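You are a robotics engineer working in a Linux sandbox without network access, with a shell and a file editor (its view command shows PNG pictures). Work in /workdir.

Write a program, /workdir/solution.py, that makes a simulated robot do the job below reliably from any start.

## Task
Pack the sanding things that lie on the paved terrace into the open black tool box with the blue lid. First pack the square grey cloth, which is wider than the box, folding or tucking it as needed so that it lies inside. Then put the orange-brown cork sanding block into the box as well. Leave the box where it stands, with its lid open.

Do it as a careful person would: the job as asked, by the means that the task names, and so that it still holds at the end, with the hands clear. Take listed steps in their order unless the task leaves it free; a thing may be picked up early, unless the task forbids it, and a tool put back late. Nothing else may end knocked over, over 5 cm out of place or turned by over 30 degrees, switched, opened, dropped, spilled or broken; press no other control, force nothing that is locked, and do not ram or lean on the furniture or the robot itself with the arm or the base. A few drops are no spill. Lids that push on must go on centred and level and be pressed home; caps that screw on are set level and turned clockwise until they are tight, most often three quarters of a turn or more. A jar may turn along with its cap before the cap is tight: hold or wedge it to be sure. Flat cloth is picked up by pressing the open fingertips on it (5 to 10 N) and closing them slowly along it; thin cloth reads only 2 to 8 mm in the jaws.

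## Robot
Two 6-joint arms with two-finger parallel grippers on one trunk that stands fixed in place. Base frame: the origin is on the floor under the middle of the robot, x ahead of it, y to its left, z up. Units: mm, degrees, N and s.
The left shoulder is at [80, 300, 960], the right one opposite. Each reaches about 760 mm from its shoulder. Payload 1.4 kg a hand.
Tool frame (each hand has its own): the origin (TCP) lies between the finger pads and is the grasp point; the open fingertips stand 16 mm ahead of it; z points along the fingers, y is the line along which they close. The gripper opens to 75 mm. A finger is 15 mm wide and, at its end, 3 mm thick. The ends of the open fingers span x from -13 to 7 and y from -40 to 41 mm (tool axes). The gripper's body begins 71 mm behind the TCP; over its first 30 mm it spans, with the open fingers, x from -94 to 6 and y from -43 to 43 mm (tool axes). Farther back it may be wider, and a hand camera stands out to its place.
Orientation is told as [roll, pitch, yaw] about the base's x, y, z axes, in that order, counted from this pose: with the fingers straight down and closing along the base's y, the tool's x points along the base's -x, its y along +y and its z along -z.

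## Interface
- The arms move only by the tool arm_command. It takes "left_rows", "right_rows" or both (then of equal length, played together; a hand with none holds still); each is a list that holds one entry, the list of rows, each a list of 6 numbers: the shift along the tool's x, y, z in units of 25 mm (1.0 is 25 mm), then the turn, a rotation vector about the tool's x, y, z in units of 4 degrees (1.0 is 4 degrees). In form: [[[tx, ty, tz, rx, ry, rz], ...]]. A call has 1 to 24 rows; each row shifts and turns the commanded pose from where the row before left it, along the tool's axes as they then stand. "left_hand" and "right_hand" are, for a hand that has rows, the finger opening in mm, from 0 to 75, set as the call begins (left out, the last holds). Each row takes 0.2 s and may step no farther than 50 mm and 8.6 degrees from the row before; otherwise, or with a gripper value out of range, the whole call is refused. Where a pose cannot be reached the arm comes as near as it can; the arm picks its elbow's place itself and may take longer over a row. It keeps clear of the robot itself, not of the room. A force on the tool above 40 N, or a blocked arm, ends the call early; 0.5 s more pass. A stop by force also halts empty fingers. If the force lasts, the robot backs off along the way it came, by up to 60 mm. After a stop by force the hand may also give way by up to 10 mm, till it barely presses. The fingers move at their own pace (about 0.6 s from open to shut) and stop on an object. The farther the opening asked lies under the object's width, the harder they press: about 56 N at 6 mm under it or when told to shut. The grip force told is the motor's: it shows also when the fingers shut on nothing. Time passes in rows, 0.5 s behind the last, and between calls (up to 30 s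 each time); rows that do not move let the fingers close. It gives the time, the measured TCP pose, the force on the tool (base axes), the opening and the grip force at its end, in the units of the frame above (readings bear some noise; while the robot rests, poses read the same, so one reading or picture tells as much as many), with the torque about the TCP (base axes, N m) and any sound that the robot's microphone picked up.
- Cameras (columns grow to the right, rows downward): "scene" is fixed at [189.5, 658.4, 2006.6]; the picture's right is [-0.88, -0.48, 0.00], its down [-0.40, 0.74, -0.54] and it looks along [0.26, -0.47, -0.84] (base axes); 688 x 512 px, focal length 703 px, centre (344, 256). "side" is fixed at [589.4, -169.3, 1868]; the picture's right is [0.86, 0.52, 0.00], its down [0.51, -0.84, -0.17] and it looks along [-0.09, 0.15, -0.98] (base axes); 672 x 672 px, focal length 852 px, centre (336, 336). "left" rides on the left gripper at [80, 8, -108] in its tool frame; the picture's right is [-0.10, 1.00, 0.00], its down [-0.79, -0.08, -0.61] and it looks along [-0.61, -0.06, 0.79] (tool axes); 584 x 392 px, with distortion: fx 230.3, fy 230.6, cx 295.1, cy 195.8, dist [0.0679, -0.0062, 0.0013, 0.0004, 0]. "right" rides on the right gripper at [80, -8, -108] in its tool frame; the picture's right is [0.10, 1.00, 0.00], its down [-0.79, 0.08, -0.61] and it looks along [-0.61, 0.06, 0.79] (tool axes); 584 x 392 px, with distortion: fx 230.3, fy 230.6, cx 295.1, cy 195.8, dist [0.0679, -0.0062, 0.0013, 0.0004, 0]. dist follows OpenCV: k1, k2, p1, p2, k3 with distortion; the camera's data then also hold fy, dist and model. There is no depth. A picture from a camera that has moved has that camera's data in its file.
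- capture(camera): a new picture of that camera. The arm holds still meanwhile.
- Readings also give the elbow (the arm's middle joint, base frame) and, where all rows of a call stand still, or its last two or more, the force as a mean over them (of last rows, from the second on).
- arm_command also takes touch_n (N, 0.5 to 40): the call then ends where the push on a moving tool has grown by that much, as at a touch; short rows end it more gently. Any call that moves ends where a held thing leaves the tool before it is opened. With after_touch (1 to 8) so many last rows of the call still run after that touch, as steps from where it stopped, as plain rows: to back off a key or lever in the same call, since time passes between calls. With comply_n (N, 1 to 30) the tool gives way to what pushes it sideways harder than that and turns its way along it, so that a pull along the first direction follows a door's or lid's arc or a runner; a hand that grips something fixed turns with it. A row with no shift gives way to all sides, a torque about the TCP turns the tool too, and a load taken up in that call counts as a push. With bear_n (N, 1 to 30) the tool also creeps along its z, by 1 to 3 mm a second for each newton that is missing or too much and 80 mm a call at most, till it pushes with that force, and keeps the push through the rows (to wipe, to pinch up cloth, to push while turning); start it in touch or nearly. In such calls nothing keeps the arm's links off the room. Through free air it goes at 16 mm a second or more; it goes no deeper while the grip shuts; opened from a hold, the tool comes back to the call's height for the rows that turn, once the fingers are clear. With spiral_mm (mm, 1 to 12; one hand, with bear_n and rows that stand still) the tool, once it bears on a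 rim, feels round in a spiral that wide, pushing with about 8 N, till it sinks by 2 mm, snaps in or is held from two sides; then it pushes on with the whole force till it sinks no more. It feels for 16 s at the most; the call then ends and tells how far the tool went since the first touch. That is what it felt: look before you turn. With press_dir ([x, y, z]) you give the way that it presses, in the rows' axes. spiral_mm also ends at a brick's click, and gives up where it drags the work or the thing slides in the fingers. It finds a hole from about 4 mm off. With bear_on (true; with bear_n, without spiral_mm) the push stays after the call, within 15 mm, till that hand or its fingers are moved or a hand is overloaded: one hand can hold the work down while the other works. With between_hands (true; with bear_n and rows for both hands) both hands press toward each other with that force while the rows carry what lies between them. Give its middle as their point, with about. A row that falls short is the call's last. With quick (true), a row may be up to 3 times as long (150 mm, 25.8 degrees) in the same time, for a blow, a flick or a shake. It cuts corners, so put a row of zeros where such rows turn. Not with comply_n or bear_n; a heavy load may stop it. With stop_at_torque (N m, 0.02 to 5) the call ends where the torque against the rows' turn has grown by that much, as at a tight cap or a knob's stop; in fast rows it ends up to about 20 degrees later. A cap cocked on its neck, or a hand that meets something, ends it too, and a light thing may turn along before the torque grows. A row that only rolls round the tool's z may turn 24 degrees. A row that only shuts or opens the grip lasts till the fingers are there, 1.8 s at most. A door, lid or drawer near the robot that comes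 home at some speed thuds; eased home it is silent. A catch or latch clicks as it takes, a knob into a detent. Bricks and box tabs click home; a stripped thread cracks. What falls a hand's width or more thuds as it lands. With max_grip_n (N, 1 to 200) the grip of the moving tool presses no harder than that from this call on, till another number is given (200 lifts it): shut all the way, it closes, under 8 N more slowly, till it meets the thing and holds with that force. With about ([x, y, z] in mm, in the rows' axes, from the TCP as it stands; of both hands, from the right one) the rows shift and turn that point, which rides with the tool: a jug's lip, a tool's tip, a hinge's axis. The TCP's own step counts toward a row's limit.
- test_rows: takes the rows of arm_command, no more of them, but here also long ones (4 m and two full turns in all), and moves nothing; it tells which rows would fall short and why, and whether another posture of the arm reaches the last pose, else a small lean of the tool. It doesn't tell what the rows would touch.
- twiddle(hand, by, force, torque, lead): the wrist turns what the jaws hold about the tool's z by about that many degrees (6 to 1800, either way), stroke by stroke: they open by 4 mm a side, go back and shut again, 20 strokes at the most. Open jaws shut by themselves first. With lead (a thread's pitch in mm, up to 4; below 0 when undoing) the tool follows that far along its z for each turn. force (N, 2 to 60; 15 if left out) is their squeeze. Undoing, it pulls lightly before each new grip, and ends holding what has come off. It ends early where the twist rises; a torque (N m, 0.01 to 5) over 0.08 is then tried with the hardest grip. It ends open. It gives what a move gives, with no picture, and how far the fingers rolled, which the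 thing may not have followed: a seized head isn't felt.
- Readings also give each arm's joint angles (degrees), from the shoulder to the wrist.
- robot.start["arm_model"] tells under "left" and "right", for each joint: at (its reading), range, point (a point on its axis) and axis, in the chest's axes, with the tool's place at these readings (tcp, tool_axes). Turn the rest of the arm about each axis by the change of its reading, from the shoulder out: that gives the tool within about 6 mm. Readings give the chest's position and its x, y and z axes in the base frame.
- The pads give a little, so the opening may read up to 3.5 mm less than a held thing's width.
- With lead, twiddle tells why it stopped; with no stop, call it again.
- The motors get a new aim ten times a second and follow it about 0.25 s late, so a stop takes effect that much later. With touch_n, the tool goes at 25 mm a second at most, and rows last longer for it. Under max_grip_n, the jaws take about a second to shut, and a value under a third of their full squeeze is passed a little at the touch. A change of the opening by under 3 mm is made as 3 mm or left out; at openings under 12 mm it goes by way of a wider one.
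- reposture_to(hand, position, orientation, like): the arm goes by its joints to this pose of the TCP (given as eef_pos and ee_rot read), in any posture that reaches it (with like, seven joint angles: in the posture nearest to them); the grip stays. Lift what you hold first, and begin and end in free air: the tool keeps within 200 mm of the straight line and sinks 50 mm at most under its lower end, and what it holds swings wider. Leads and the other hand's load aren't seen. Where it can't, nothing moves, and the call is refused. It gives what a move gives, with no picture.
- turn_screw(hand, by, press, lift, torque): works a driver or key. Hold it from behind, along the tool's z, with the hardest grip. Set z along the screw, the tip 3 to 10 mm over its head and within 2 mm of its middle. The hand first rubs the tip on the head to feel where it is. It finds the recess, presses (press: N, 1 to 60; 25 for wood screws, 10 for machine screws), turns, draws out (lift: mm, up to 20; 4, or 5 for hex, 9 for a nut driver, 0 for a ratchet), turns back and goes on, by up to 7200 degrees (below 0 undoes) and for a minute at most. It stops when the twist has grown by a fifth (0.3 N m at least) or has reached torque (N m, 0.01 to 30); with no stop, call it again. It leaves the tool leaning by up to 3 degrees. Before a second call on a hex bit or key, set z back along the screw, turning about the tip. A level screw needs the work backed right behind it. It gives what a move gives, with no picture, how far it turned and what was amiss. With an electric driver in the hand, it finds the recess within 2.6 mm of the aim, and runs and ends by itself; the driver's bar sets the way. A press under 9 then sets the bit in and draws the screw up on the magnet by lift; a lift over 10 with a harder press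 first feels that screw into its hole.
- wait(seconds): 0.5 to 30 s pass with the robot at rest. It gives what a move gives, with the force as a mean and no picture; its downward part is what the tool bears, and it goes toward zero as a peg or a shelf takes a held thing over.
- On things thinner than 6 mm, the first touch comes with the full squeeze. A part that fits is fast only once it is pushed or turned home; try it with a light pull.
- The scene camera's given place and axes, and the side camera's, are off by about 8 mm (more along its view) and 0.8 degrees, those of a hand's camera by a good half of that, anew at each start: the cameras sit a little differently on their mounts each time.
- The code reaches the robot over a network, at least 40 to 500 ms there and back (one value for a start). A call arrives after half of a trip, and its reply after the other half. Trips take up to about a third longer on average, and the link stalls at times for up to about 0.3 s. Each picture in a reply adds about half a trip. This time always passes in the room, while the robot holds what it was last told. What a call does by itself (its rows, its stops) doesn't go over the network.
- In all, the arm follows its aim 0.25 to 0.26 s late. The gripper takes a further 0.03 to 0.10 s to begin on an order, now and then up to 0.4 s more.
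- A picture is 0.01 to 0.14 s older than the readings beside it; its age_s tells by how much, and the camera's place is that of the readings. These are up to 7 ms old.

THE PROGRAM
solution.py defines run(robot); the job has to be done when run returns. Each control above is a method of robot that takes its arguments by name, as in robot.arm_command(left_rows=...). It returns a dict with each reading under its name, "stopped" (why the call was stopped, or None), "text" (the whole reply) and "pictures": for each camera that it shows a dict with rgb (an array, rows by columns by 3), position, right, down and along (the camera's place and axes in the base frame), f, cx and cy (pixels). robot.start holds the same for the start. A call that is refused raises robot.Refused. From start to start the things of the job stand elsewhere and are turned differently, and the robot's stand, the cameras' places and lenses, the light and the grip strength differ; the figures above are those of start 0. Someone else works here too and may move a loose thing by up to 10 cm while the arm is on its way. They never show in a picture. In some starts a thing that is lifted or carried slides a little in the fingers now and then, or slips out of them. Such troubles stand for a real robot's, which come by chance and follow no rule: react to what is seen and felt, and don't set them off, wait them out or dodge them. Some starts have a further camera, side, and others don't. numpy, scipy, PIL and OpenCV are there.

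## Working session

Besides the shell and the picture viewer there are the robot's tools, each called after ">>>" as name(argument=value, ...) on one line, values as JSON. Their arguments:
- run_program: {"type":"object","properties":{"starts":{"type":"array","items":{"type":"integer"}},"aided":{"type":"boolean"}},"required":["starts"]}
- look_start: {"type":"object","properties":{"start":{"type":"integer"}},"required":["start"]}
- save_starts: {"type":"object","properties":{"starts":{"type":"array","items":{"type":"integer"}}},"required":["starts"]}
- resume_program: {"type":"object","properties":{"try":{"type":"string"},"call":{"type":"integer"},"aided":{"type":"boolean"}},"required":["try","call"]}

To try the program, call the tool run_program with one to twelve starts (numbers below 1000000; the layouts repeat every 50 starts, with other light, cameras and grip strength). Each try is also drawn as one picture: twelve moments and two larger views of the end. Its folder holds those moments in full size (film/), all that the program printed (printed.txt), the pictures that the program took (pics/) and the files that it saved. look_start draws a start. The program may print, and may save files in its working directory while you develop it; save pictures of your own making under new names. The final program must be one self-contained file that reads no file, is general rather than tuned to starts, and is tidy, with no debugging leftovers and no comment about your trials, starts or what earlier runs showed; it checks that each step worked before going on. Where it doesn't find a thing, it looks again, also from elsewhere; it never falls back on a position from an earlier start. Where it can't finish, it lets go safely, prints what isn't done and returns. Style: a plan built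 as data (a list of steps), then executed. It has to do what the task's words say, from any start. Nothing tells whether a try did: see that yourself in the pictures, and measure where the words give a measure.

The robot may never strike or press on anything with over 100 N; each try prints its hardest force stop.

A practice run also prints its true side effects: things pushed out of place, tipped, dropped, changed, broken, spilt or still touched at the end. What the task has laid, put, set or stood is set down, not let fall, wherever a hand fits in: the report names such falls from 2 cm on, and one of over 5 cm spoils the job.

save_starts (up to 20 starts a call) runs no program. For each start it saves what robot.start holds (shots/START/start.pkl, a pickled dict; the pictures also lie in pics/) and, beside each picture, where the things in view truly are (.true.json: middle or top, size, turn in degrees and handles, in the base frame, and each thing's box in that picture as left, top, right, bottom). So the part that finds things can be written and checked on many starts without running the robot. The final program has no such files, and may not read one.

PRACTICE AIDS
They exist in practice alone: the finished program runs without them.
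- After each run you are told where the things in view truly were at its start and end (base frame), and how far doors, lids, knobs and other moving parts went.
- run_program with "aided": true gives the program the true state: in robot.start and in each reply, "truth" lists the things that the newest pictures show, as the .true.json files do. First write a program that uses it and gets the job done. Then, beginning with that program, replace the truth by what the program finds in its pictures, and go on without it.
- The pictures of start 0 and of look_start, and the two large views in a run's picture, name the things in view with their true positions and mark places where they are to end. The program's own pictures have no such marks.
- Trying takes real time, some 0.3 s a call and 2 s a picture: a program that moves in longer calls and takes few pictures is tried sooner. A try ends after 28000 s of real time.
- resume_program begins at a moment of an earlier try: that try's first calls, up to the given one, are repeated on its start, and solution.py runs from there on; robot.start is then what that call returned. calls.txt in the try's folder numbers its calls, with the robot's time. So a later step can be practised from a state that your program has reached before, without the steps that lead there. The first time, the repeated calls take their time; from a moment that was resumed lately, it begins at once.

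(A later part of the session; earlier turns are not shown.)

>>> run_program(starts=[141,143,144,145,146,148,149,102,124,105,117,113], aided=true)

```text
start 141: the program ran to its end; ended at 204 s after 87 calls; force stops 0; side effects: none; picture: runs/020_start141/film.png
truly, at the start (base frame, mm): rag middle [559.0, 389.0, 803.0], its own corners [[697.0, 524.0, 803.0], [433.0, 528.0, 804.0], [426.0, 261.0, 803.0], [690.0, 258.0, 804.0]], 100% lying open; tool box middle [570.0, 20.0, 861.0], turned -90.0 degrees; sanding block middle [577.0, -368.0, 815.0], turned 145.0 degrees; brown screw box left flap middle [748.0, 414.0, 910.0], turned to 6.0 degrees (shut 0.0, open 110.0); short batten middle [763.0, -353.0, 827.0], turned 0.0 degrees; pointed picket middle [719.0, -516.0, 809.0], turned -90.0 degrees; brown screw box lock tab middle [803.0, 363.0, 912.0], turned to 22.0 degrees (shut -89.0, open 110.0); brown screw box middle [813.0, 392.0, 854.0], turned -18.0 degrees
truly, at the end (base frame, mm): rag middle [570.0, 107.0, 826.0], its own corners [[633.0, 57.0, 807.0], [653.0, 190.0, 808.0], [499.0, 111.0, 808.0], [516.0, 59.0, 807.0]], 33% lying open; tool box middle [570.0, 20.0, 861.0], turned -90.0 degrees; sanding block middle [593.0, -44.0, 819.0], turned 95.0 degrees
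truly, parts that move: brown screw box left flap turns from 0 (shut) to 110 (open) degrees: 6 at the start, 6 to 6 on the way, 6 at the end; brown screw box lock tab turns from -89 (shut) to 110 (open) degrees: 22 at the start, 22 to 22 on the way, 22 at the end; tool box lid turns from 0 (shut) to 105 (open) degrees: 105 at the start, 105 to 105 on the way, 105 at the end; brown screw box lid turns from 0 (shut) to 170 (open) degrees: 177.2 at the start, 177.2 to 177.2 on the way, 177.2 at the end; brown screw box right flap turns from 0 (shut) to 110 (open) degrees: 14 at the start, 14 to 14 on the way, 14 at the end; tape hook slides from 0 (shut) to 56 (open) mm: 56 at the start, 56 to 56 on the way, 56 at the end; outer tape length slides from 0 (shut) to 56 (open) mm: 56 at the start, 56 to 56 on the way, 56 at the end; middle tape length slides from 0 (shut) to 56 (open) mm: 56 at the start, 56 to 56 on the way, 56 at the end
204 #23 Done: the cloth and the sanding block lie in the tool box.

start 143: the program ran to its end; ended at 263 s after 98 calls; force stops 0; side effects: none; picture: runs/020_start143/film.png
truly, at the start (base frame, mm): rag middle [559.0, 389.0, 803.0], its own corners [[697.0, 524.0, 803.0], [433.0, 528.0, 804.0], [426.0, 261.0, 803.0], [690.0, 258.0, 804.0]], 100% lying open; tool box middle [525.0, 21.0, 861.0], turned -79.0 degrees; sanding block middle [520.0, -385.0, 815.0], turned -22.0 degrees; started screw middle [720.0, -353.0, 845.0], turned -90.0 degrees; brown screw box left flap middle [748.0, 414.0, 910.0], turned to 6.0 degrees (shut 0.0, open 110.0); short batten middle [763.0, -353.0, 827.0], turned 0.0 degrees; pointed picket middle [719.0, -516.0, 809.0], turned -90.0 degrees; tool box lid middle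 [696.0, 56.0, 1017.0], turned to 105.0 degrees (shut 0.0, open 105.0); brown screw box lock tab middle [803.0, 363.0, 912.0], turned to 22.0 degrees (shut -89.0, open 110.0); started screw middle [808.0, -353.0, 845.0], turned -90.0 degrees; brown screw box middle [813.0, 392.0, 854.0], turned -18.0 degrees; wood chip middle [827.0, 303.0, 801.0], turned -40.0 degrees
truly, at the end (base frame, mm): rag middle [511.0, 111.0, 828.0], its own corners [[584.0, 74.0, 807.0], [514.0, 200.0, 808.0], [460.0, 127.0, 815.0], [483.0, 46.0, 808.0]], 31% lying open; tool box middle [525.0, 21.0, 861.0], turned -79.0 degrees; sanding block middle [540.0, -41.0, 819.0], turned -78.0 degrees
truly, parts that move: brown screw box left flap turns from 0 (shut) to 110 (open) degrees: 6 at the start, 6 to 6 on the way, 6 at the end; tool box lid turns from 0 (shut) to 105 (open) degrees: 105 at the start, 105 to 105 on the way, 105 at the end; brown screw box lock tab turns from -89 (shut) to 110 (open) degrees: 22 at the start, 22 to 22 on the way, 22 at the end; brown screw box lid turns from 0 (shut) to 170 (open) degrees: 177.2 at the start, 177.2 to 177.2 on the way, 177.2 at the end; brown screw box right flap turns from 0 (shut) to 110 (open) degrees: 14 at the start, 14 to 14 on the way, 14 at the end; tape hook slides from 0 (shut) to 56 (open) mm: 56 at the start, 56 to 56 on the way, 56 at the end; inner tape length slides from 0 (shut) to 56 (open) mm: 56 at the start, 56 to 56 on the way, 56 at the end
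164 #16 Could not grip the block: the sanding block has been moved
263 #28 Done: the cloth and the sanding block lie in the tool box.

start 144: the program ran to its end; ended at 238 s after 85 calls; force stops 0; side effects: none; picture: runs/020_start144/film.png
truly, at the start (base frame, mm): rag middle [609.0, 439.0, 803.0], its own corners [[747.0, 574.0, 803.0], [483.0, 578.0, 804.0], [476.0, 311.0, 803.0], [740.0, 308.0, 804.0]], 100% lying open; tool box middle [608.0, 53.0, 861.0], turned -81.0 degrees; sanding block middle [544.0, -286.0, 815.0], turned 75.0 degrees; started screw middle [770.0, -303.0, 845.0], turned -90.0 degrees; pointed picket middle [769.0, -466.0, 809.0], turned -90.0 degrees; short batten middle [813.0, -303.0, 827.0], turned 0.0 degrees; brown screw box left flap middle [798.0, 464.0, 910.0], turned to 6.0 degrees (shut 0.0, open 110.0)
truly, at the end (base frame, mm): rag middle [596.0, 149.0, 832.0], its own corners [[654.0, 95.0, 807.0], [576.0, 208.0, 810.0], [514.0, 167.0, 808.0], [569.0, 119.0, 811.0]], 24% lying open; tool box middle [608.0, 53.0, 861.0], turned -81.0 degrees; sanding block middle [648.0, 0.0, 819.0], turned 94.0 degrees
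truly, parts that move: brown screw box left flap turns from 0 (shut) to 110 (open) degrees: 6 at the start, 6 to 6 on the way, 6 at the end; tool box lid turns from 0 (shut) to 105 (open) degrees: 105 at the start, 105 to 105 on the way, 105 at the end; brown screw box lock tab turns from -89 (shut) to 110 (open) degrees: 22 at the start, 22 to 22 on the way, 22 at the end; brown screw box lid turns from 0 (shut) to 170 (open) degrees: 177.2 at the start, 177.2 to 177.2 on the way, 177.2 at the end; brown screw box right flap turns from 0 (shut) to 110 (open) degrees: 14 at the start, 14 to 14 on the way, 14 at the end; tape hook slides from 0 (shut) to 56 (open) mm: 56 at the start, 56 to 56 on the way, 56 at the end; outer tape length slides from 0 (shut) to 56 (open) mm: 56 at the start, 56 to 56 on the way, 56 at the end; middle tape length slides from 0 (shut) to 56 (open) mm: 56 at the start, 56 to 56 on the way, 56 at the end
237 #23 Done: the cloth and the sanding block lie in the tool box.

start 145: the program ran to its end; ended at 237 s after 92 calls; force stops 0; side effects: none; picture: runs/020_start145/film.png
truly, at the start (base frame, mm): rag middle [609.0, 439.0, 803.0], its own corners [[747.0, 574.0, 803.0], [483.0, 578.0, 804.0], [476.0, 311.0, 803.0], [740.0, 308.0, 804.0]], 100% lying open; tool box middle [586.0, -37.0, 861.0], turned 0.0 degrees; sanding block middle [527.0, -252.0, 815.0], turned 20.0 degrees; tool box lid middle [587.0, 138.0, 1017.0], turned to 105.0 degrees (shut 0.0, open 105.0); started screw middle [770.0, -303.0, 845.0], turned -90.0 degrees; pointed picket middle [769.0, -466.0, 809.0], turned -90.0 degrees; short batten middle [813.0, -303.0, 827.0], turned 0.0 degrees; brown screw box left flap middle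 [798.0, 464.0, 910.0], turned to 6.0 degrees (shut 0.0, open 110.0)
truly, at the end (base frame, mm): rag middle [626.0, -52.0, 822.0], its own corners [[619.0, 50.0, 812.0], [649.0, 5.0, 807.0], [605.0, -128.0, 807.0], [630.0, -106.0, 808.0]], 32% lying open; tool box middle [586.0, -37.0, 861.0], turned 0.0 degrees; sanding block middle [469.0, -43.0, 819.0], turned 1.0 degrees
truly, parts that move: tool box lid turns from 0 (shut) to 105 (open) degrees: 105 at the start, 105 to 105 on the way, 105 at the end; brown screw box left flap turns from 0 (shut) to 110 (open) degrees: 6 at the start, 6 to 6 on the way, 6 at the end; brown screw box lock tab turns from -89 (shut) to 110 (open) degrees: 22 at the start, 22 to 22 on the way, 22 at the end; brown screw box lid turns from 0 (shut) to 170 (open) degrees: 177.2 at the start, 177.2 to 177.2 on the way, 177.2 at the end; brown screw box right flap turns from 0 (shut) to 110 (open) degrees: 14 at the start, 14 to 14 on the way, 14 at the end; tape hook slides from 0 (shut) to 56 (open) mm: 56 at the start, 56 to 56 on the way, 56 at the end
153 #16 Could not grip the block: the sanding block has been moved
237 #28 Done: the cloth and the sanding block lie in the tool box.

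start 146: the simulator could not run this start; take another

start 148: the program ran to its end; ended at 216 s after 87 calls; force stops 0; side effects: none; picture: runs/020_start148/film.png
truly, at the start (base frame, mm): rag middle [609.0, 389.0, 803.0], its own corners [[747.0, 524.0, 803.0], [483.0, 528.0, 804.0], [476.0, 261.0, 803.0], [740.0, 258.0, 804.0]], 100% lying open; tool box middle [507.0, 8.0, 861.0], turned -90.0 degrees; sanding block middle [583.0, -312.0, 815.0], turned 11.0 degrees; started screw middle [770.0, -353.0, 845.0], turned -90.0 degrees; short batten middle [813.0, -353.0, 827.0], turned 0.0 degrees; tool box lid middle [682.0, 7.0, 1017.0], turned to 105.0 degrees (shut 0.0, open 105.0); pointed picket middle [769.0, -516.0, 809.0], turned -90.0 degrees
truly, at the end (base frame, mm): rag middle [502.0, 104.0, 831.0], its own corners [[599.0, 84.0, 809.0], [454.0, 152.0, 809.0], [437.0, 114.0, 809.0], [489.0, 39.0, 807.0]], 25% lying open; tool box middle [507.0, 8.0, 861.0], turned -90.0 degrees; sanding block middle [513.0, -68.0, 819.0], turned -82.0 degrees
truly, parts that move: tool box lid turns from 0 (shut) to 105 (open) degrees: 105 at the start, 105 to 105 on the way, 105 at the end; brown screw box lock tab turns from -89 (shut) to 110 (open) degrees: 22 at the start, 22 to 22 on the way, 22 at the end; brown screw box left flap turns from 0 (shut) to 110 (open) degrees: 6 at the start, 6 to 6 on the way, 6 at the end; brown screw box lid turns from 0 (shut) to 170 (open) degrees: 177.2 at the start, 177.2 to 177.2 on the way, 177.2 at the end; brown screw box right flap turns from 0 (shut) to 110 (open) degrees: 14 at the start, 14 to 14 on the way, 14 at the end; tape hook slides from 0 (shut) to 56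 (open) mm: 56 at the start, 56 to 56 on the way, 56 at the end; outer tape length slides from 0 (shut) to 56 (open) mm: 56 at the start, 56 to 56 on the way, 56 at the end; middle tape length slides from 0 (shut) to 56 (open) mm: 56 at the start, 56 to 56 on the way, 56 at the end
216 #23 Done: the cloth and the sanding block lie in the tool box.

start 149: the program ran to its end; ended at 211 s after 81 calls; force stops 0; side effects: none; picture: runs/020_start149/film.png
truly, at the start (base frame, mm): rag middle [509.0, 439.0, 803.0], its own corners [[647.0, 574.0, 803.0], [383.0, 578.0, 804.0], [376.0, 311.0, 803.0], [640.0, 308.0, 804.0]], 100% lying open; tool box middle [472.0, 31.0, 861.0], turned 68.0 degrees; sanding block middle [467.0, -276.0, 815.0], turned 118.0 degrees; brown screw box left flap middle [698.0, 464.0, 910.0], turned to 6.0 degrees (shut 0.0, open 110.0); started screw middle [670.0, -303.0, 845.0], turned -90.0 degrees; wood chip middle [777.0, 353.0, 801.0], turned -40.0 degrees; brown screw box middle [763.0, 442.0, 854.0], turned -18.0 degrees; tool box lid middle [310.0, 96.0, 1017.0], turned to 105.0 degrees (shut 0.0, open 105.0); short batten middle [713.0, -303.0, 827.0], turned 0.0 degrees; pointed picket middle [669.0, -466.0, 809.0], turned -90.0 degrees; started screw middle [758.0, -303.0, 845.0], turned -90.0 degrees; brown screw box lid middle [788.0, 520.0, 913.0], turned to 177.2 degrees (shut 0.0, open 170.0); stray black screw middle [872.0, 312.0, 802.0], turned 39.0 degrees; pointed picket middle [758.0, -466.0, 809.0], turned -90.0 degrees; planter end panel middle [911.0, 161.0, 818.0], turned 1.0 degrees; dark offcut middle [904.0, 427.0, 810.0], turned -31.0 degrees
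truly, at the end (base frame, mm): rag middle [489.0, 162.0, 844.0], its own corners [[475.0, 196.0, 816.0], [473.0, 82.0, 808.0], [441.0, 106.0, 809.0], [539.0, 163.0, 807.0]], 22% lying open; tool box middle [472.0, 31.0, 861.0], turned 68.0 degrees; sanding block middle [436.0, -69.0, 819.0], turned -111.0 degrees
truly, parts that move: brown screw box left flap turns from 0 (shut) to 110 (open) degrees: 6 at the start, 6 to 6 on the way, 6 at the end; tool box lid turns from 0 (shut) to 105 (open) degrees: 105 at the start, 105 to 105 on the way, 105 at the end; brown screw box lid turns from 0 (shut) to 170 (open) degrees: 177.2 at the start, 177.2 to 177.2 on the way, 177.2 at the end; brown screw box lock tab turns from -89 (shut) to 110 (open) degrees: 22 at the start, 22 to 22 on the way, 22 at the end; brown screw box right flap turns from 0 (shut) to 110 (open) degrees: 14 at the start, 14 to 14 on the way, 14 at the end; tape hook slides from 0 (shut) to 56 (open) mm: 56 at the start, 56 to 56 on the way, 56 at the end
211 #23 Done: the cloth and the sanding block lie in the tool box.

start 102: the program ran to its end; ended at 293 s after 106 calls; force stops 0; side effects: none; picture: runs/020_start102/film.png
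truly, at the start (base frame, mm): rag middle [609.0, 339.0, 803.0], its own corners [[747.0, 474.0, 803.0], [483.0, 478.0, 804.0], [476.0, 211.0, 803.0], [740.0, 208.0, 804.0]], 100% lying open; tool box middle [622.0, -54.0, 861.0], turned 97.0 degrees; sanding block middle [507.0, -351.0, 815.0], turned -116.0 degrees; tool box lid middle [449.0, -75.0, 1017.0], turned to 105.0 degrees (shut 0.0, open 105.0); started screw middle [770.0, -403.0, 845.0], turned -90.0 degrees; wood chip middle [778.0, 204.0, 801.0], turned 10.0 degrees; brown screw box left flap middle [798.0, 364.0, 910.0], turned to 6.0 degrees (shut 0.0, open 110.0); pointed picket middle [769.0, -566.0, 809.0], turned -90.0 degrees; short batten middle [813.0, -403.0, 827.0], turned 0.0 degrees
truly, at the end (base frame, mm): rag middle [599.0, 36.0, 826.0], its own corners [[695.0, 9.0, 807.0], [662.0, 3.0, 807.0], [600.0, 82.0, 807.0], [544.0, 72.0, 807.0]], 30% lying open; tool box middle [622.0, -54.0, 861.0], turned 97.0 degrees; sanding block middle [621.0, -197.0, 859.0], turned -172.0 degrees
truly, parts that move: tool box lid turns from 0 (shut) to 105 (open) degrees: 105 at the start, 105 to 105 on the way, 105 at the end; brown screw box left flap turns from 0 (shut) to 110 (open) degrees: 6 at the start, 6 to 6 on the way, 6 at the end; brown screw box lock tab turns from -89 (shut) to 110 (open) degrees: 22 at the start, 22 to 22 on the way, 22 at the end; brown screw box lid turns from 0 (shut) to 170 (open) degrees: 177.2 at the start, 177.2 to 177.2 on the way, 177.2 at the end; brown screw box right flap turns from 0 (shut) to 110 (open) degrees: 14 at the start, 14 to 14 on the way, 14 at the end; tape hook slides from 0 (shut) to 56 (open) mm: 56 at the start, 56 to 56 on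 the way, 56 at the end; outer tape length slides from 0 (shut) to 56 (open) mm: 56 at the start, 56 to 56 on the way, 56 at the end
192 #17 Could not grip the block: the sanding block has been moved
293 #29 Done: the cloth and the sanding block lie in the tool box.

start 124: the program ran to its end; ended at 240 s after 92 calls; force stops 0; side effects: none; picture: runs/020_start124/film.png
truly, at the start (base frame, mm): rag middle [559.0, 389.0, 803.0], its own corners [[697.0, 524.0, 803.0], [433.0, 528.0, 804.0], [426.0, 261.0, 803.0], [690.0, 258.0, 804.0]], 100% lying open; tool box middle [542.0, 29.0, 861.0], turned 100.0 degrees; sanding block middle [595.0, -263.0, 815.0], turned -60.0 degrees; tool box lid middle [370.0, -1.0, 1017.0], turned to 105.0 degrees (shut 0.0, open 105.0); started screw middle [720.0, -353.0, 845.0], turned -90.0 degrees; brown screw box left flap middle [748.0, 414.0, 910.0], turned to 6.0 degrees (shut 0.0, open 110.0); short batten middle [763.0, -353.0, 827.0], turned 0.0 degrees; pointed picket middle [719.0, -516.0, 809.0], turned -90.0 degrees; brown screw box lock tab middle [803.0, 363.0, 912.0], turned to 22.0 degrees (shut -89.0, open 110.0); started screw middle [808.0, -353.0, 845.0], turned -90.0 degrees; brown screw box middle [813.0, 392.0, 854.0], turned -18.0 degrees; wood chip middle [827.0, 303.0, 801.0], turned -40.0 degrees
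truly, at the end (base frame, mm): rag middle [532.0, 122.0, 832.0], its own corners [[620.0, 116.0, 808.0], [561.0, 107.0, 807.0], [500.0, 147.0, 807.0], [459.0, 129.0, 823.0]], 28% lying open; tool box middle [542.0, 29.0, 861.0], turned 100.0 degrees; sanding block middle [537.0, -97.0, 819.0], turned 96.0 degrees
truly, parts that move: tool box lid turns from 0 (shut) to 105 (open) degrees: 105 at the start, 105 to 105 on the way, 105 at the end; brown screw box left flap turns from 0 (shut) to 110 (open) degrees: 6 at the start, 6 to 6 on the way, 6 at the end; brown screw box lock tab turns from -89 (shut) to 110 (open) degrees: 22 at the start, 22 to 22 on the way, 22 at the end; brown screw box lid turns from 0 (shut) to 170 (open) degrees: 177.2 at the start, 177.2 to 177.2 on the way, 177.2 at the end; brown screw box right flap turns from 0 (shut) to 110 (open) degrees: 14 at the start, 14 to 14 on the way, 14 at the end; tape hook slides from 0 (shut) to 56 (open) mm: 56 at the start, 56 to 56 on the way, 56 at the end; outer tape length slides from 0 (shut) to 56 (open) mm: 56 at the start, 56 to 56 on the way, 56 at the end; middle tape length slides from 0 (shut) to 56 (open) mm: 56 at the start, 56 to 56 on the way, 56 at the end
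240 #25 Done: the cloth and the sanding block lie in the tool box.

start 105: the program ran to its end; ended at 515 s after 151 calls; force stops 0; side effects: sanding block was let fall 4 cm into its place; picture: runs/020_start105/film.png
truly, at the start (base frame, mm): rag middle [559.0, 339.0, 803.0], its own corners [[697.0, 474.0, 803.0], [433.0, 478.0, 804.0], [426.0, 211.0, 803.0], [690.0, 208.0, 804.0]], 100% lying open; tool box middle [505.0, -42.0, 861.0], turned -99.0 degrees; sanding block middle [624.0, -333.0, 815.0], turned 81.0 degrees; started screw middle [720.0, -403.0, 845.0], turned -90.0 degrees; brown screw box left flap middle [748.0, 364.0, 910.0], turned to 6.0 degrees (shut 0.0, open 110.0); short batten middle [763.0, -403.0, 827.0], turned 0.0 degrees; tool box lid middle [678.0, -69.0, 1017.0], turned to 105.0 degrees (shut 0.0, open 105.0); brown screw box lock tab middle [803.0, 313.0, 912.0], turned to 22.0 degrees (shut -89.0, open 110.0); pointed picket middle [719.0, -566.0, 809.0], turned -90.0 degrees; brown screw box middle [813.0, 342.0, 854.0], turned -18.0 degrees; started screw middle [808.0, -403.0, 845.0], turned -90.0 degrees; wood chip middle [719.0, 567.0, 801.0], turned 25.0 degrees; wood chip middle [827.0, 253.0, 801.0], turned -40.0 degrees
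truly, at the end (base frame, mm): rag middle [521.0, 55.0, 831.0], its own corners [[535.0, -37.0, 810.0], [507.0, 99.0, 807.0], [481.0, 89.0, 809.0], [499.0, 51.0, 807.0]], 26% lying open; tool box middle [505.0, -42.0, 861.0], turned -99.0 degrees; sanding block middle [648.0, -346.0, 824.0], turned 83.0 degrees
truly, parts that move: brown screw box left flap turns from 0 (shut) to 110 (open) degrees: 6 at the start, 6 to 6 on the way, 6 at the end; tool box lid turns from 0 (shut) to 105 (open) degrees: 105 at the start, 105 to 105 on the way, 105 at the end; brown screw box lock tab turns from -89 (shut) to 110 (open) degrees: 22 at the start, 22 to 22 on the way, 22 at the end; brown screw box lid turns from 0 (shut) to 170 (open) degrees: 177.2 at the start, 177.2 to 177.2 on the way, 177.2 at the end; brown screw box right flap turns from 0 (shut) to 110 (open) degrees: 14 at the start, 14 to 14 on the way, 14 at the end; tape hook slides from 0 (shut) to 56 (open) mm: 56 at the start, 56 to 56 on the way, 56 at the end; outer tape length slides from 0 (shut) to 56 (open) mm: 56 at the start, 56 to 56 on the way, 56 at the end
197 #17 miss 92.52 ['stopped in row 7 (right hand): the held thing left the tool; the commanded pose is now the measured one'] [-10.7  60.5  31.3  71.8  34.5  97.6]
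198 #17 Could not lift the block: stopped in row 7 (right hand): the held thing left the tool; the commanded pose is now the measured one
214 #19 Could not see that the block lies inside: it is not in the box
250 #23 Could not grip the block: it lies where the hand can't get at it
294 #27 Could not grip the block: it lies where the hand can't get at it
339 #31 Could not grip the block: it lies where the hand can't get at it
405 #37 miss 113.53 ['stopped in row 13 (right hand): the held thing left the tool; the commanded pose is now the measured one'] [-6.8 62.6 30.2 68.1  9.5 91.8]
406 #37 Could not lift the block: stopped in row 13 (right hand): the held thing left the tool; the commanded pose is now the measured one
423 #39 Could not see that the block lies inside: it is not in the box
457 #43 Could not grip the block: it lies where the hand can't get at it
502 #47 Could not grip the block: it lies where the hand can't get at it
514 #47 Not done: grip the block; lift the block; carry the block over the box; set the block down in the box; release the block; look at the packed box; see that the block lies inside; see that the cloth still lies inside

start 117: the program ran to its end; ended at 211 s after 83 calls; force stops 0; side effects: none; picture: runs/020_start117/film.png
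truly, at the start (base frame, mm): rag middle [559.0, 439.0, 803.0], its own corners [[697.0, 574.0, 803.0], [433.0, 578.0, 804.0], [426.0, 311.0, 803.0], [690.0, 308.0, 804.0]], 100% lying open; tool box middle [570.0, 70.0, 861.0], turned -90.0 degrees; sanding block middle [582.0, -202.0, 815.0], turned 94.0 degrees; started screw middle [720.0, -303.0, 845.0], turned -90.0 degrees; pointed picket middle [719.0, -466.0, 809.0], turned -90.0 degrees; short batten middle [763.0, -303.0, 827.0], turned 0.0 degrees; brown screw box left flap middle [748.0, 464.0, 910.0], turned to 6.0 degrees (shut 0.0, open 110.0); started screw middle [808.0, -303.0, 845.0], turned -90.0 degrees; brown screw box lock tab middle [803.0, 413.0, 912.0], turned to 22.0 degrees (shut -89.0, open 110.0); tool box lid middle [745.0, 70.0, 1017.0], turned to 105.0 degrees (shut 0.0, open 105.0); brown screw box middle [813.0, 442.0, 854.0], turned -18.0 degrees; wood chip middle [827.0, 353.0, 801.0], turned -40.0 degrees; pointed picket middle [808.0, -466.0, 809.0], turned -90.0 degrees
truly, at the end (base frame, mm): rag middle [565.0, 169.0, 831.0], its own corners [[546.0, 105.0, 807.0], [576.0, 184.0, 806.0], [539.0, 239.0, 807.0], [544.0, 120.0, 808.0]], 25% lying open; tool box middle [570.0, 70.0, 861.0], turned -90.0 degrees; sanding block middle [582.0, 23.0, 819.0], turned 91.0 degrees
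truly, parts that move: brown screw box left flap turns from 0 (shut) to 110 (open) degrees: 6 at the start, 6 to 6 on the way, 6 at the end; brown screw box lock tab turns from -89 (shut) to 110 (open) degrees: 22 at the start, 22 to 22 on the way, 22 at the end; tool box lid turns from 0 (shut) to 105 (open) degrees: 105 at the start, 105 to 105 on the way, 105 at the end; brown screw box lid turns from 0 (shut) to 170 (open) degrees: 177.2 at the start, 177.2 to 177.2 on the way, 177.2 at the end; brown screw box right flap turns from 0 (shut) to 110 (open) degrees: 14 at the start, 14 to 14 on the way, 14 at the end; tape hook slides from 0 (shut) to 56 (open) mm: 56 at the start, 56 to 56 on the way, 56 at the end
210 #23 Done: the cloth and the sanding block lie in the tool box.

start 113: the program ran to its end; ended at 263 s after 100 calls; force stops 0; side effects: none; picture: runs/020_start113/film.png
truly, at the start (base frame, mm): rag middle [559.0, 389.0, 803.0], its own corners [[697.0, 524.0, 803.0], [433.0, 528.0, 804.0], [426.0, 261.0, 803.0], [690.0, 258.0, 804.0]], 100% lying open; tool box middle [527.0, 10.0, 861.0], turned 88.0 degrees; sanding block middle [537.0, -375.0, 815.0], turned 76.0 degrees; tool box lid middle [352.0, 15.0, 1017.0], turned to 105.0 degrees (shut 0.0, open 105.0); started screw middle [720.0, -353.0, 845.0], turned -90.0 degrees; brown screw box left flap middle [748.0, 414.0, 910.0], turned to 6.0 degrees (shut 0.0, open 110.0); short batten middle [763.0, -353.0, 827.0], turned 0.0 degrees; pointed picket middle [719.0, -516.0, 809.0], turned -90.0 degrees; brown screw box lock tab middle [803.0, 363.0, 912.0], turned to 22.0 degrees (shut -89.0, open 110.0); started screw middle [808.0, -353.0, 845.0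], turned -90.0 degrees; brown screw box middle [813.0, 392.0, 854.0], turned -18.0 degrees; wood chip middle [827.0, 303.0, 801.0], turned -40.0 degrees
truly, at the end (base frame, mm): rag middle [516.0, 111.0, 838.0], its own corners [[557.0, 40.0, 811.0], [577.0, 72.0, 807.0], [494.0, 131.0, 807.0], [470.0, 90.0, 808.0]], 22% lying open; tool box middle [527.0, 10.0, 861.0], turned 88.0 degrees; sanding block middle [554.0, -113.0, 819.0], turned 90.0 degrees
truly, parts that move: tool box lid turns from 0 (shut) to 105 (open) degrees: 105 at the start, 105 to 105 on the way, 105 at the end; brown screw box left flap turns from 0 (shut) to 110 (open) degrees: 6 at the start, 6 to 6 on the way, 6 at the end; brown screw box lock tab turns from -89 (shut) to 110 (open) degrees: 22 at the start, 22 to 22 on the way, 22 at the end; brown screw box lid turns from 0 (shut) to 170 (open) degrees: 177.2 at the start, 177.2 to 177.2 on the way, 177.2 at the end; brown screw box right flap turns from 0 (shut) to 110 (open) degrees: 14 at the start, 14 to 14 on the way, 14 at the end; tape hook slides from 0 (shut) to 56 (open) mm: 56 at the start, 56 to 56 on the way, 56 at the end
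172 #17 Could not grip the block: the sanding block has been moved
262 #29 Done: the cloth and the sanding block lie in the tool box.
```

```bash
cd /workdir && grep -v -E "look [0-9]|settle" runs/020_start105/log.txt | sed -n '18,200p' | cut -c1-170
```

```text
89 #7       TRUE rag [ 537.   54. 1171.    0.] 1254.00
96 #7       TRUE rag [519.  54. 940.   0.] 1024.00
100 #7       TRUE rag [520.  55. 830.   0.] 878.00
122 #9 rim 0.11
122 #9 in box [-92.   4.  35.] 0.65
150 #14 block [ 626.  -333.9   82.3] [ 0.5  3.7  1.7 -0.4 -0.1 -0.4]
150 #14 plan [  0.   -8.3   6.7 -29.5 -11.2] [22.9 29.9]
178 #15 block [ 625.1 -329.8   81.8] [-0.6  1.5  2.3 -0.3 -0.2 -0.4]
183 #15   tcp [-14.3   8.9  63.4] 1.59
183 #16 block [ 626.8 -324.1   82.1] [-2.2 -0.5  1.5 -0.1 -0.3  0.2]
188 #16   tcp [-14.6   9.6  58.7] 3.95
188 #17 block [ 626.9 -324.8   82. ] [-1.6 -0.2  1.  -0.  -0.2  0.1]
192 #17   tcp [-8.1  2.2 32.2] 1.06
194 #17   grip 63.50
197 #17       TRUE sanding block [ 629. -332.  815.   99.] 
197 #17 miss 92.52 ['stopped in row 7 (right hand): the held thing left the tool; the commanded pose is now the measured one'] [-10.7  60.5  31.3  71.8  34.5  97.6]
198 #17 Could not lift the block: stopped in row 7 (right hand): the held thing left the tool; the commanded pose is now the measured one
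214 #19 Could not see that the block lies inside: it is not in the box
223 #22 block [ 631.2 -331.7   99.8] [-0.1  2.   0.7 -0.2  0.   0.1]
223 #22 plan [  0.  -41.2   6.    4.7 -11.5] [12.4  7.2]
250 #23 block [ 630.  -326.3  100.1] [-1.   0.2  0.7 -0.1 -0.1  0.1]
250 #23 Could not grip the block: it lies where the hand can't get at it
270 #26 block [ 631.3 -330.1   99.8] [ 0.4  1.9  0.7 -0.2  0.  -0.1]
270 #26 plan [  0.  -41.2   6.    4.8 -11.5] [11.2  6.1]
294 #27 block [ 630.2 -326.3  100.1] [-1.   0.2  0.7 -0.1 -0.1  0.1]
294 #27 Could not grip the block: it lies where the hand can't get at it
314 #30 block [ 631.8 -330.    99.9] [ 0.1  1.9  0.7 -0.2  0.  -0. ]
314 #30 plan [  0.  -41.2   6.    4.8 -11.5] [11.2  6.1]
339 #31 block [ 630.2 -326.1  100.1] [-0.8  0.2  0.6 -0.  -0.1  0.1]
339 #31 Could not grip the block: it lies where the hand can't get at it
359 #34 block [ 632.  -330.5   99.9] [ 0.5  1.8  0.7 -0.2  0.  -0.1]
359 #34 plan [  0.  -41.2   6.    5.2 -11.5] [11.7  6.3]
384 #35 block [ 630.3 -327.    99.9] [-0.9  0.1  0.5 -0.  -0.1  0.2]
391 #35   tcp [-41.    8.7  61.5] 0.56
391 #36 block [ 630.2 -327.6   99.8] [-0.6 -0.1  0.5 -0.  -0.1  0.1]
396 #36   tcp [-41.    8.1  63. ] 1.69
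396 #37 block [ 630.5 -328.2   99.7] [-0.5  0.   0.3 -0.  -0.1  0. ]
399 #37   tcp [-41.7   2.6  31.8] 1.97
401 #37   grip 64.20
405 #37       TRUE sanding block [ 648. -346.  824.   83.] 
405 #37 miss 113.53 ['stopped in row 13 (right hand): the held thing left the tool; the commanded pose is now the measured one'] [-6.8 62.6 30.2 68.1  9.5 91.8]
406 #37 Could not lift the block: stopped in row 13 (right hand): the held thing left the tool; the commanded pose is now the measured one
423 #39 Could not see that the block lies inside: it is not in the box
432 #42 block [ 655.  -345.3   84.5] [ 0.2 -1.3 -0.5  0.1  0.   0. ]
432 #42 plan [  0.  -41.2   6.   -4.1 -11.5] [32.5 32.7]
457 #43 block [ 651.3 -339.8   85.9] [ 0.4 -0.2 -0.1  0.   0.  -0. ]
457 #43 Could not grip the block: it lies where the hand can't get at it
477 #46 block [ 654.5 -345.8   84.3] [ 0.2 -1.2 -0.4  0.1  0.   0.1]
477 #46 plan [  0.    0.8   6.  -16.6 -11.5] [ 9.1 10.2]
502 #47 block [ 653.4 -336.    88.5] [ 0.2  0.4 -0.5 -0.  -0.2  0.1]
502 #47 Could not grip the block: it lies where the hand can't get at it
514 #47 Not done: grip the block; lift the block; carry the block over the box; set the block down in the box; release the block; look at the packed box; see that the blo
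514 #47 end
```

View /workdir/runs/020_start105/film.png

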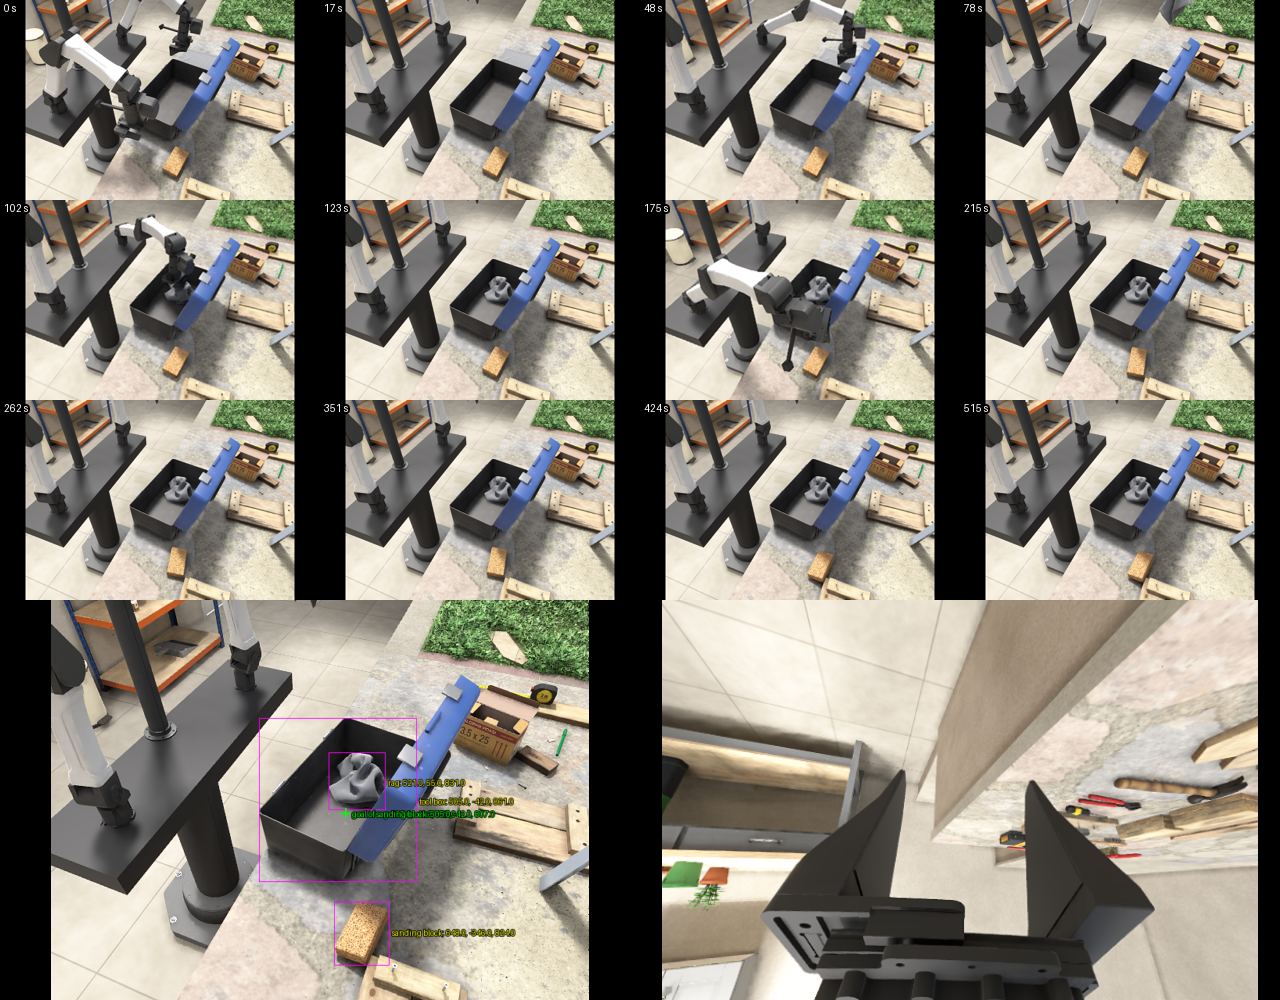

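```bash
cd /workdir && for d in runs/01[1-9]_* runs/020_*; do [ -f $d/log.txt ] && awk -v d=${d#runs/} '/ plan /{p=$0; sub(/.* plan /,"",p)} /  tcp /{t=$0; sub(/.*  tcp /,"",t)} /  grip [0-9]/{if(g)print g; g=d" plan "p" tcp "t" grip "$NF} /left the tool/&&/Could not/{if(g){print g" LOST "$8,$9,$10,$11; g=""}} /  hold /{if(g){h=$0; sub(/.*  hold /,"",h); print g" hold "h; g=""}} END{if(g)print g}' $d/log.txt; done | tr -s ' ' | cut -c1-175
```

```text
015_start11 plan [180. -41.2 10.1 18.1 0.1] [155.9 159. ] tcp [-41.1 -0.3 28.8] 1.34 grip 61.10 hold 0.97 0.97 [-1.3 0. -0.1] [ 0. -1.9 0. ]
015_start15 plan [180. -38.6 8.1 11.2 -0.2] [78.1 82. ] tcp [-38.6 0.4 25.2] 0.42 grip 61.20 hold 0.96 0.97 [-3.2 0. 2.2] [ 0. 2.8 -0. ]
015_start47 plan [180. -19.2 7.8 -11.9 -0.7] [65.3 65.3] tcp [-18.6 0.4 26.1] 1.01 grip 61.00 hold 0.95 0.96 [-1.1 0. 1.1] [-0. -0.3 0. ]
015_start7 plan [ 0. 41.2 7.2 7.5 -1.3] [59.5 58.9] tcp [41.1 -0.2 26.2] 1.35 grip 61.20 LOST stopped in row 9
015_start7 plan [ 0. 31. 6.4 6.1 -9.3] [34.9 29.8] tcp [31.4 2.3 30.1] 1.13 grip 63.80 hold 0.92 0.96 [1.9 0. 1.7] [ 0. -0.2 0. ]
018_start106 plan [ 0. -2.9 7. -0.1 0. ] [35.6 35.6] tcp [-2.9 0.6 22.7] 0.66 grip 61.10 hold 0.94 0.95 [-1.3 0. 0. ] [0. 1.2 0. ]
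018_start109 plan [180. 5.8 10.2 -26.4 -4.1] [32.4 22.5] tcp [ 6.5 0.4 31.5] 1.28 grip 61.90 hold 0.93 0.93 [0.3 0. 0.8] [ 0. -0.3 0. ]
018_start110 plan [ 0. -2. 6.8 -22.2 -1. ] [ 97.4 102.5] tcp [-2.1 0.3 24.1] 0.89 grip 61.10 hold 0.85 0.92 [1.4 0. 2.4] [ 0. -3.7 0. ]
018_start110 plan [ 0. -0.9 6.9 -8.5 2.9] [20.6 22.2] tcp [-0.5 -0.4 25.8] 0.41 grip 61.70 hold 0.95 0.95 [0. 0. 0.] [0. 0. 0.]
018_start114 plan [180. 0.7 6.9 -4.4 0.1] [73.5 73.2] tcp [ 0.5 0.7 24. ] 0.88 grip 61.10 hold 0.90 0.96 [0.2 0. 6.3] [-0. -4. -0.]
018_start116 plan [180. -0.7 7.1 -4.1 0. ] [81.4 81.2] tcp [-0.7 -0.6 23.3] 0.61 grip 61.20 hold 0.88 0.96 [0.3 0. 8.6] [ 0. -1.9 0. ]
018_start118 plan [ 0. -6.6 7. -18.9 2.9] [21.3 31.9] tcp [-6.1 -0.7 27.6] 1.32 grip 61.60 hold 0.89 0.91 [-0.9 0. 1.8] [0. 0.6 0. ]
018_start120 plan [ 0. -8.1 6.9 -6. -0.7] [23.3 25.1] tcp [-7.8 1.2 23.4] 1.37 grip 61.20 hold 0.95 0.96 [-0.9 0. 0.2] [0. 0.1 0. ]
018_start121 plan [ 0. -0.6 7. 8.5 -0. ] [63.5 62. ] tcp [-0.6 -0.2 23.9] 0.21 grip 61.20 hold 0.97 0.97 [0. 0. 0.] [0. 0. 0.]
018_start122 plan [180. 4.2 7. -2.6 -0.2] [24. 44.8] tcp [ 3.8 -0.5 24.9] 1.71 grip 61.10 hold 0.94 0.94 [-0.8 0. -0.8] [0. 0.8 0. ]
018_start123 plan [0. 1.1 7.1 3.9 0.1] [55.5 54.9] tcp [ 0.5 -0.1 25. ] 1.52 grip 61.20 hold 0.97 0.97 [0. 0. 0.] [0. 0. 0.]
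018_start30 plan [180. -9.7 8. -3.6 -1.2] [23.8 44.9] tcp [-10.5 -0.9 30.5] 5.13 grip 61.30 hold 0.82 0.96 [ 2.8 0. 11. ] [ 0. -2.3 0. ]
018_start8 plan [180. -7.8 9.2 -21.1 -10. ] [13.6 21.5] tcp [-6.3 1.5 32.8] 1.59 grip 63.70 hold 0.79 0.88 [-6.7 0. 4. ] [ 0. -1.9 0. ]
019_start125 plan [180. -0.3 7.1 1.1 -5. ] [22.8 48.6] tcp [-1. -0. 24.5] 2.47 grip 62.60 LOST stopped in row 10
019_start125 plan [180. -0. 7. 7.7 -0. ] [32. 58.1] tcp [-0.1 -0.1 24.9] 1.19 grip 61.20 hold 0.95 0.95 [0.5 0. 1.1] [ 0. -0.7 0. ]
019_start127 plan [ 0. -4. 7. -9. 1.1] [22.8 25.8] tcp [-4.2 -1.2 25.4] 1.18 grip 61.40 hold 0.72 0.93 [ 1. 0. 21.5] [ 0. -0.6 0. ]
019_start131 plan [180. 16.2 9.5 -15.2 -2.2] [53.8 58. ] tcp [15.5 -4.2 29.1] 4.73 grip 61.60 hold 0.94 0.94 [0. 0. 0.] [0. 0. 0.]
019_start132 plan [ 0. 3.4 6.9 -10.5 8.6] [14.5 20.5] tcp [ 4.1 -1.9 26.9] 3.02 grip 63.80 hold 0.94 0.94 [0. 0. 0.] [0. 0. 0.]
019_start133 plan [ 0. -10.1 10.2 -26.3 -2.8] [35.3 46.8] tcp [-10.5 0.5 29.1] 0.59 grip 61.40 hold 0.88 0.88 [0. 0. 0.] [0. 0. 0.]
019_start134 plan [ 0. -1.1 7.4 19.1 -0.3] [33.4 36.3] tcp [ 0.1 -0.8 25.5] 1.53 grip 61.00 hold 0.96 0.96 [-0.7 0. 1.1] [ 0. -2.1 0. ]
019_start135 plan [ 0. -2.1 7.5 18.7 -0.5] [109.2 109.2] tcp [-1.4 0.2 25.5] 0.71 grip 61.20 hold 0.94 0.97 [-0.7 0. 3.9] [ 0. -0.2 0. ]
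019_start136 plan [ 0. -9.7 6.7 -27.3 9.3] [15.4 22.1] tcp [-8.3 -1.4 30.7] 1.43 grip 63.80 LOST stopped in row 10
019_start136 plan [180. 2.1 7. 4.4 0. ] [23.9 50.5] tcp [ 2. -0.6 25.4] 1.97 grip 61.00 hold 0.92 0.93 [0.9 0. 1.5] [-0. 0.6 0. ]
019_start137 plan [ 0. -10.3 10.4 -21.2 3. ] [47.3 58. ] tcp [-11.6 -0.3 30.1] 1.31 grip 61.40 hold 0.85 0.90 [-0.8 0. -3.7] [0. 3.3 0. ]
019_start138 plan [180. 1.1 6.9 -3.3 -0.4] [26.7 46.2] tcp [ 1. -0.1 24.3] 0.69 grip 61.20 hold 0.93 0.93 [0. 0. 0.] [0. 0. 0.]
019_start139 plan [ 0. -3.6 7.2 5. -0.6] [61.7 61.1] tcp [-3.8 0.1 24.4] 0.31 grip 61.20 hold 0.96 0.97 [-0.8 0. 0.2] [ 0. -0.5 0. ]
019_start140 plan [ 0. -2. 7. 0. -0.] [25.8 32.6] tcp [-1.6 0.4 23.1] 0.61 grip 61.00 hold 0.87 0.95 [0.6 0. 7.5] [ 0. -1. 0.]
020_start102 plan [180. -41.2 10.7 16.9 0.8] [108.9 111.3] tcp [-42.2 -0.9 29.9] 1.86 grip 61.20 hold 0.93 0.95 [-1.7 0. 3.4] [ 0. -3.7 0. ]
020_start105 plan [ 0. -8.3 6.7 -29.5 -11.2] [22.9 29.9] tcp [-8.1 2.2 32.2] 1.06 grip 63.50 LOST stopped in row 7
020_start105 plan [ 0. -41.2 6. 5.2 -11.5] [11.7 6.3] tcp [-41.7 2.6 31.8] 1.97 grip 64.20 LOST stopped in row 13
020_start113 plan [ 0. -3.9 12. -30.3 -4.4] [80.2 86.5] tcp [-4.5 0.5 33.7] 1.37 grip 62.20 hold 0.91 0.91 [0. 0. 0.] [0. 0. 0.]
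020_start117 plan [180. 1.5 6.8 11.6 -4.5] [23.9 55.5] tcp [ 1.6 0.2 25.6] 1.48 grip 62.20 hold 0.95 0.96 [ 0.3 0. -2.9] [-0. -0.1 0. ]
020_start124 plan [180. -41.2 12.5 -13.9 -11.5] [22.1 37.5] tcp [-42.7 1.6 38.6] 1.91 grip 62.60 hold 0.78 0.79 [-4.9 0. 10.3] [ 0. -0.3 0. ]
020_start141 plan [180. 2.1 6.9 -12.3 -0.3] [115.8 119. ] tcp [ 3.5 -0.2 23.2] 1.76 grip 61.20 hold 0.74 0.94 [ 3.5 0. 14.3] [ 0. -3.5 0. ]
020_start143 plan [180. 1.1 7.1 -4.1 -0.1] [211.1 210.7] tcp [ 1.4 0.6 24.1] 0.86 grip 61.20 hold 0.91 0.95 [1.4 0. 2.1] [0. 0.1 0. ]
020_start144 plan [180. 1.4 7.5 11. -0.5] [56.8 78.6] tcp [ 1.8 0.3 24.8] 0.44 grip 61.10 hold 0.94 0.96 [ 0. 0. -3.6] [ 0. -0.4 0. ]
020_start145 plan [ 0. -14.2 7.9 -7.2 0.8] [103.3 104.7] tcp [-14.4 0. 26.3] 1.07 grip 61.20 hold 0.92 0.94 [-1.8 0. 0.6] [0. 0.3 0. ]
020_start148 plan [ 0. -2.5 6.9 -15.2 -0.1] [53.1 48.1] tcp [-1.4 -0.9 25.4] 1.87 grip 61.20 hold 0.90 0.90 [0. 0. 0.] [0. 0. 0.]
020_start149 plan [180. 6.4 8.2 8.7 -1.1] [43.3 58.9] tcp [ 5.6 0.1 25.8] 0.83 grip 61.40 hold 0.87 0.96 [0. 0. 8.9] [ 0. -2. 0.]
```

```bash
cd /workdir && rm -rf src_bak1 && cp -r src src_bak3 && cat dev/ed.py && cat dev/t_moved.py && cat dev/cache.py | head -60
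```

```text
def sub(f,a,b):
    import glob
    f=glob.glob(f'/workdir/src/{f}_*.py')[0] if len(f)==1 else f
    s=open(f).read();assert s.count(a)==1,(f,a,s.count(a));open(f,'w').write(s.replace(a,b))
def cut(f,a,b,new):
    import glob
    f=glob.glob(f'/workdir/src/{f}_*.py')[0]
    s=open(f).read();i=s.index(a);j=s.index(b,i+1) if b else len(s);open(f,'w').write(s[:i]+new+s[j:])
from lib import *
rng=np.random.default_rng(int(sys.argv[1]));out=[]
for s in ALL:
    d,T=load(s);b=T['tool box'];box=Box(*b['centre'][:2],b['yaw']*DEG);r=Rb();r.start=d;R=Arm(r,'right',Belief());k=T['sanding block'];P=Planner(R,box)
    for i in range(3):
        a=rng.uniform(0,7);blk=Block(*(k['centre'][:2]+(i>0)*rng.uniform(50,100)*np.array([np.cos(a),np.sin(a)])),(k['yaw']+(i>0)*rng.normal(0,15))*DEG,800,BLOCK_LOOKS[0])
        pts=blk.to_base(lattice(np.linspace(-55,55,12),[-31,0,31],[15]));gap=box.wall_distance(pts).min()+4
        if gap<0 or box.depth_within(pts).max()>4: continue
        g=evolve_each(lambda v:P.rate_grips(blk,v)[1],[([w,-.75,6,-.85,-.2],[w,.75,14,.6,.2]) for w in(0,np.pi)],first=500,size=40,rounds=40)
        line,sh,_=P.grasp(blk,g);out.append((s,i,gap,P.clearance(line).min(),sh.max()))
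pickle.dump(out,open(f'/tmp/mv{sys.argv[1]}.pkl','wb'))
from lib import *
def build(run):
    out=[]
    for n,s in enumerate(shots(run)[1],1):
        sc,v=shot(run,n) if 'box' in s[3]['slots'] else (None,None)
        if v is None: continue
        p=dict(s[2],rgb=v.rgb.astype(np.uint8),position=v.eye,right=v.axes[:,0],down=v.axes[:,1],along=v.axes[:,2])
        out.append(dict(run=run,n=n,cam=s[0],step=s[1],p=p,free=v.free,box=sc.box.pose(),truth=s[5]))
    return out
def cached(run):
    f=f'/tmp/cache_{run}.pkl'
    if not os.path.exists(f): pickle.dump(build(run),open(f,'wb'))
    return pickle.load(open(f,'rb'))
def mk(e):
    v=View(e['p']);v.free=e['free'];return v,Box(*e['box'])
def runs(*pats): return sorted(os.path.basename(p) for pat in pats for p in glob.glob(f'/workdir/runs/{pat}*'))
if __name__=='__main__':
    for r in runs(*sys.argv[1:]): cached(r)
```

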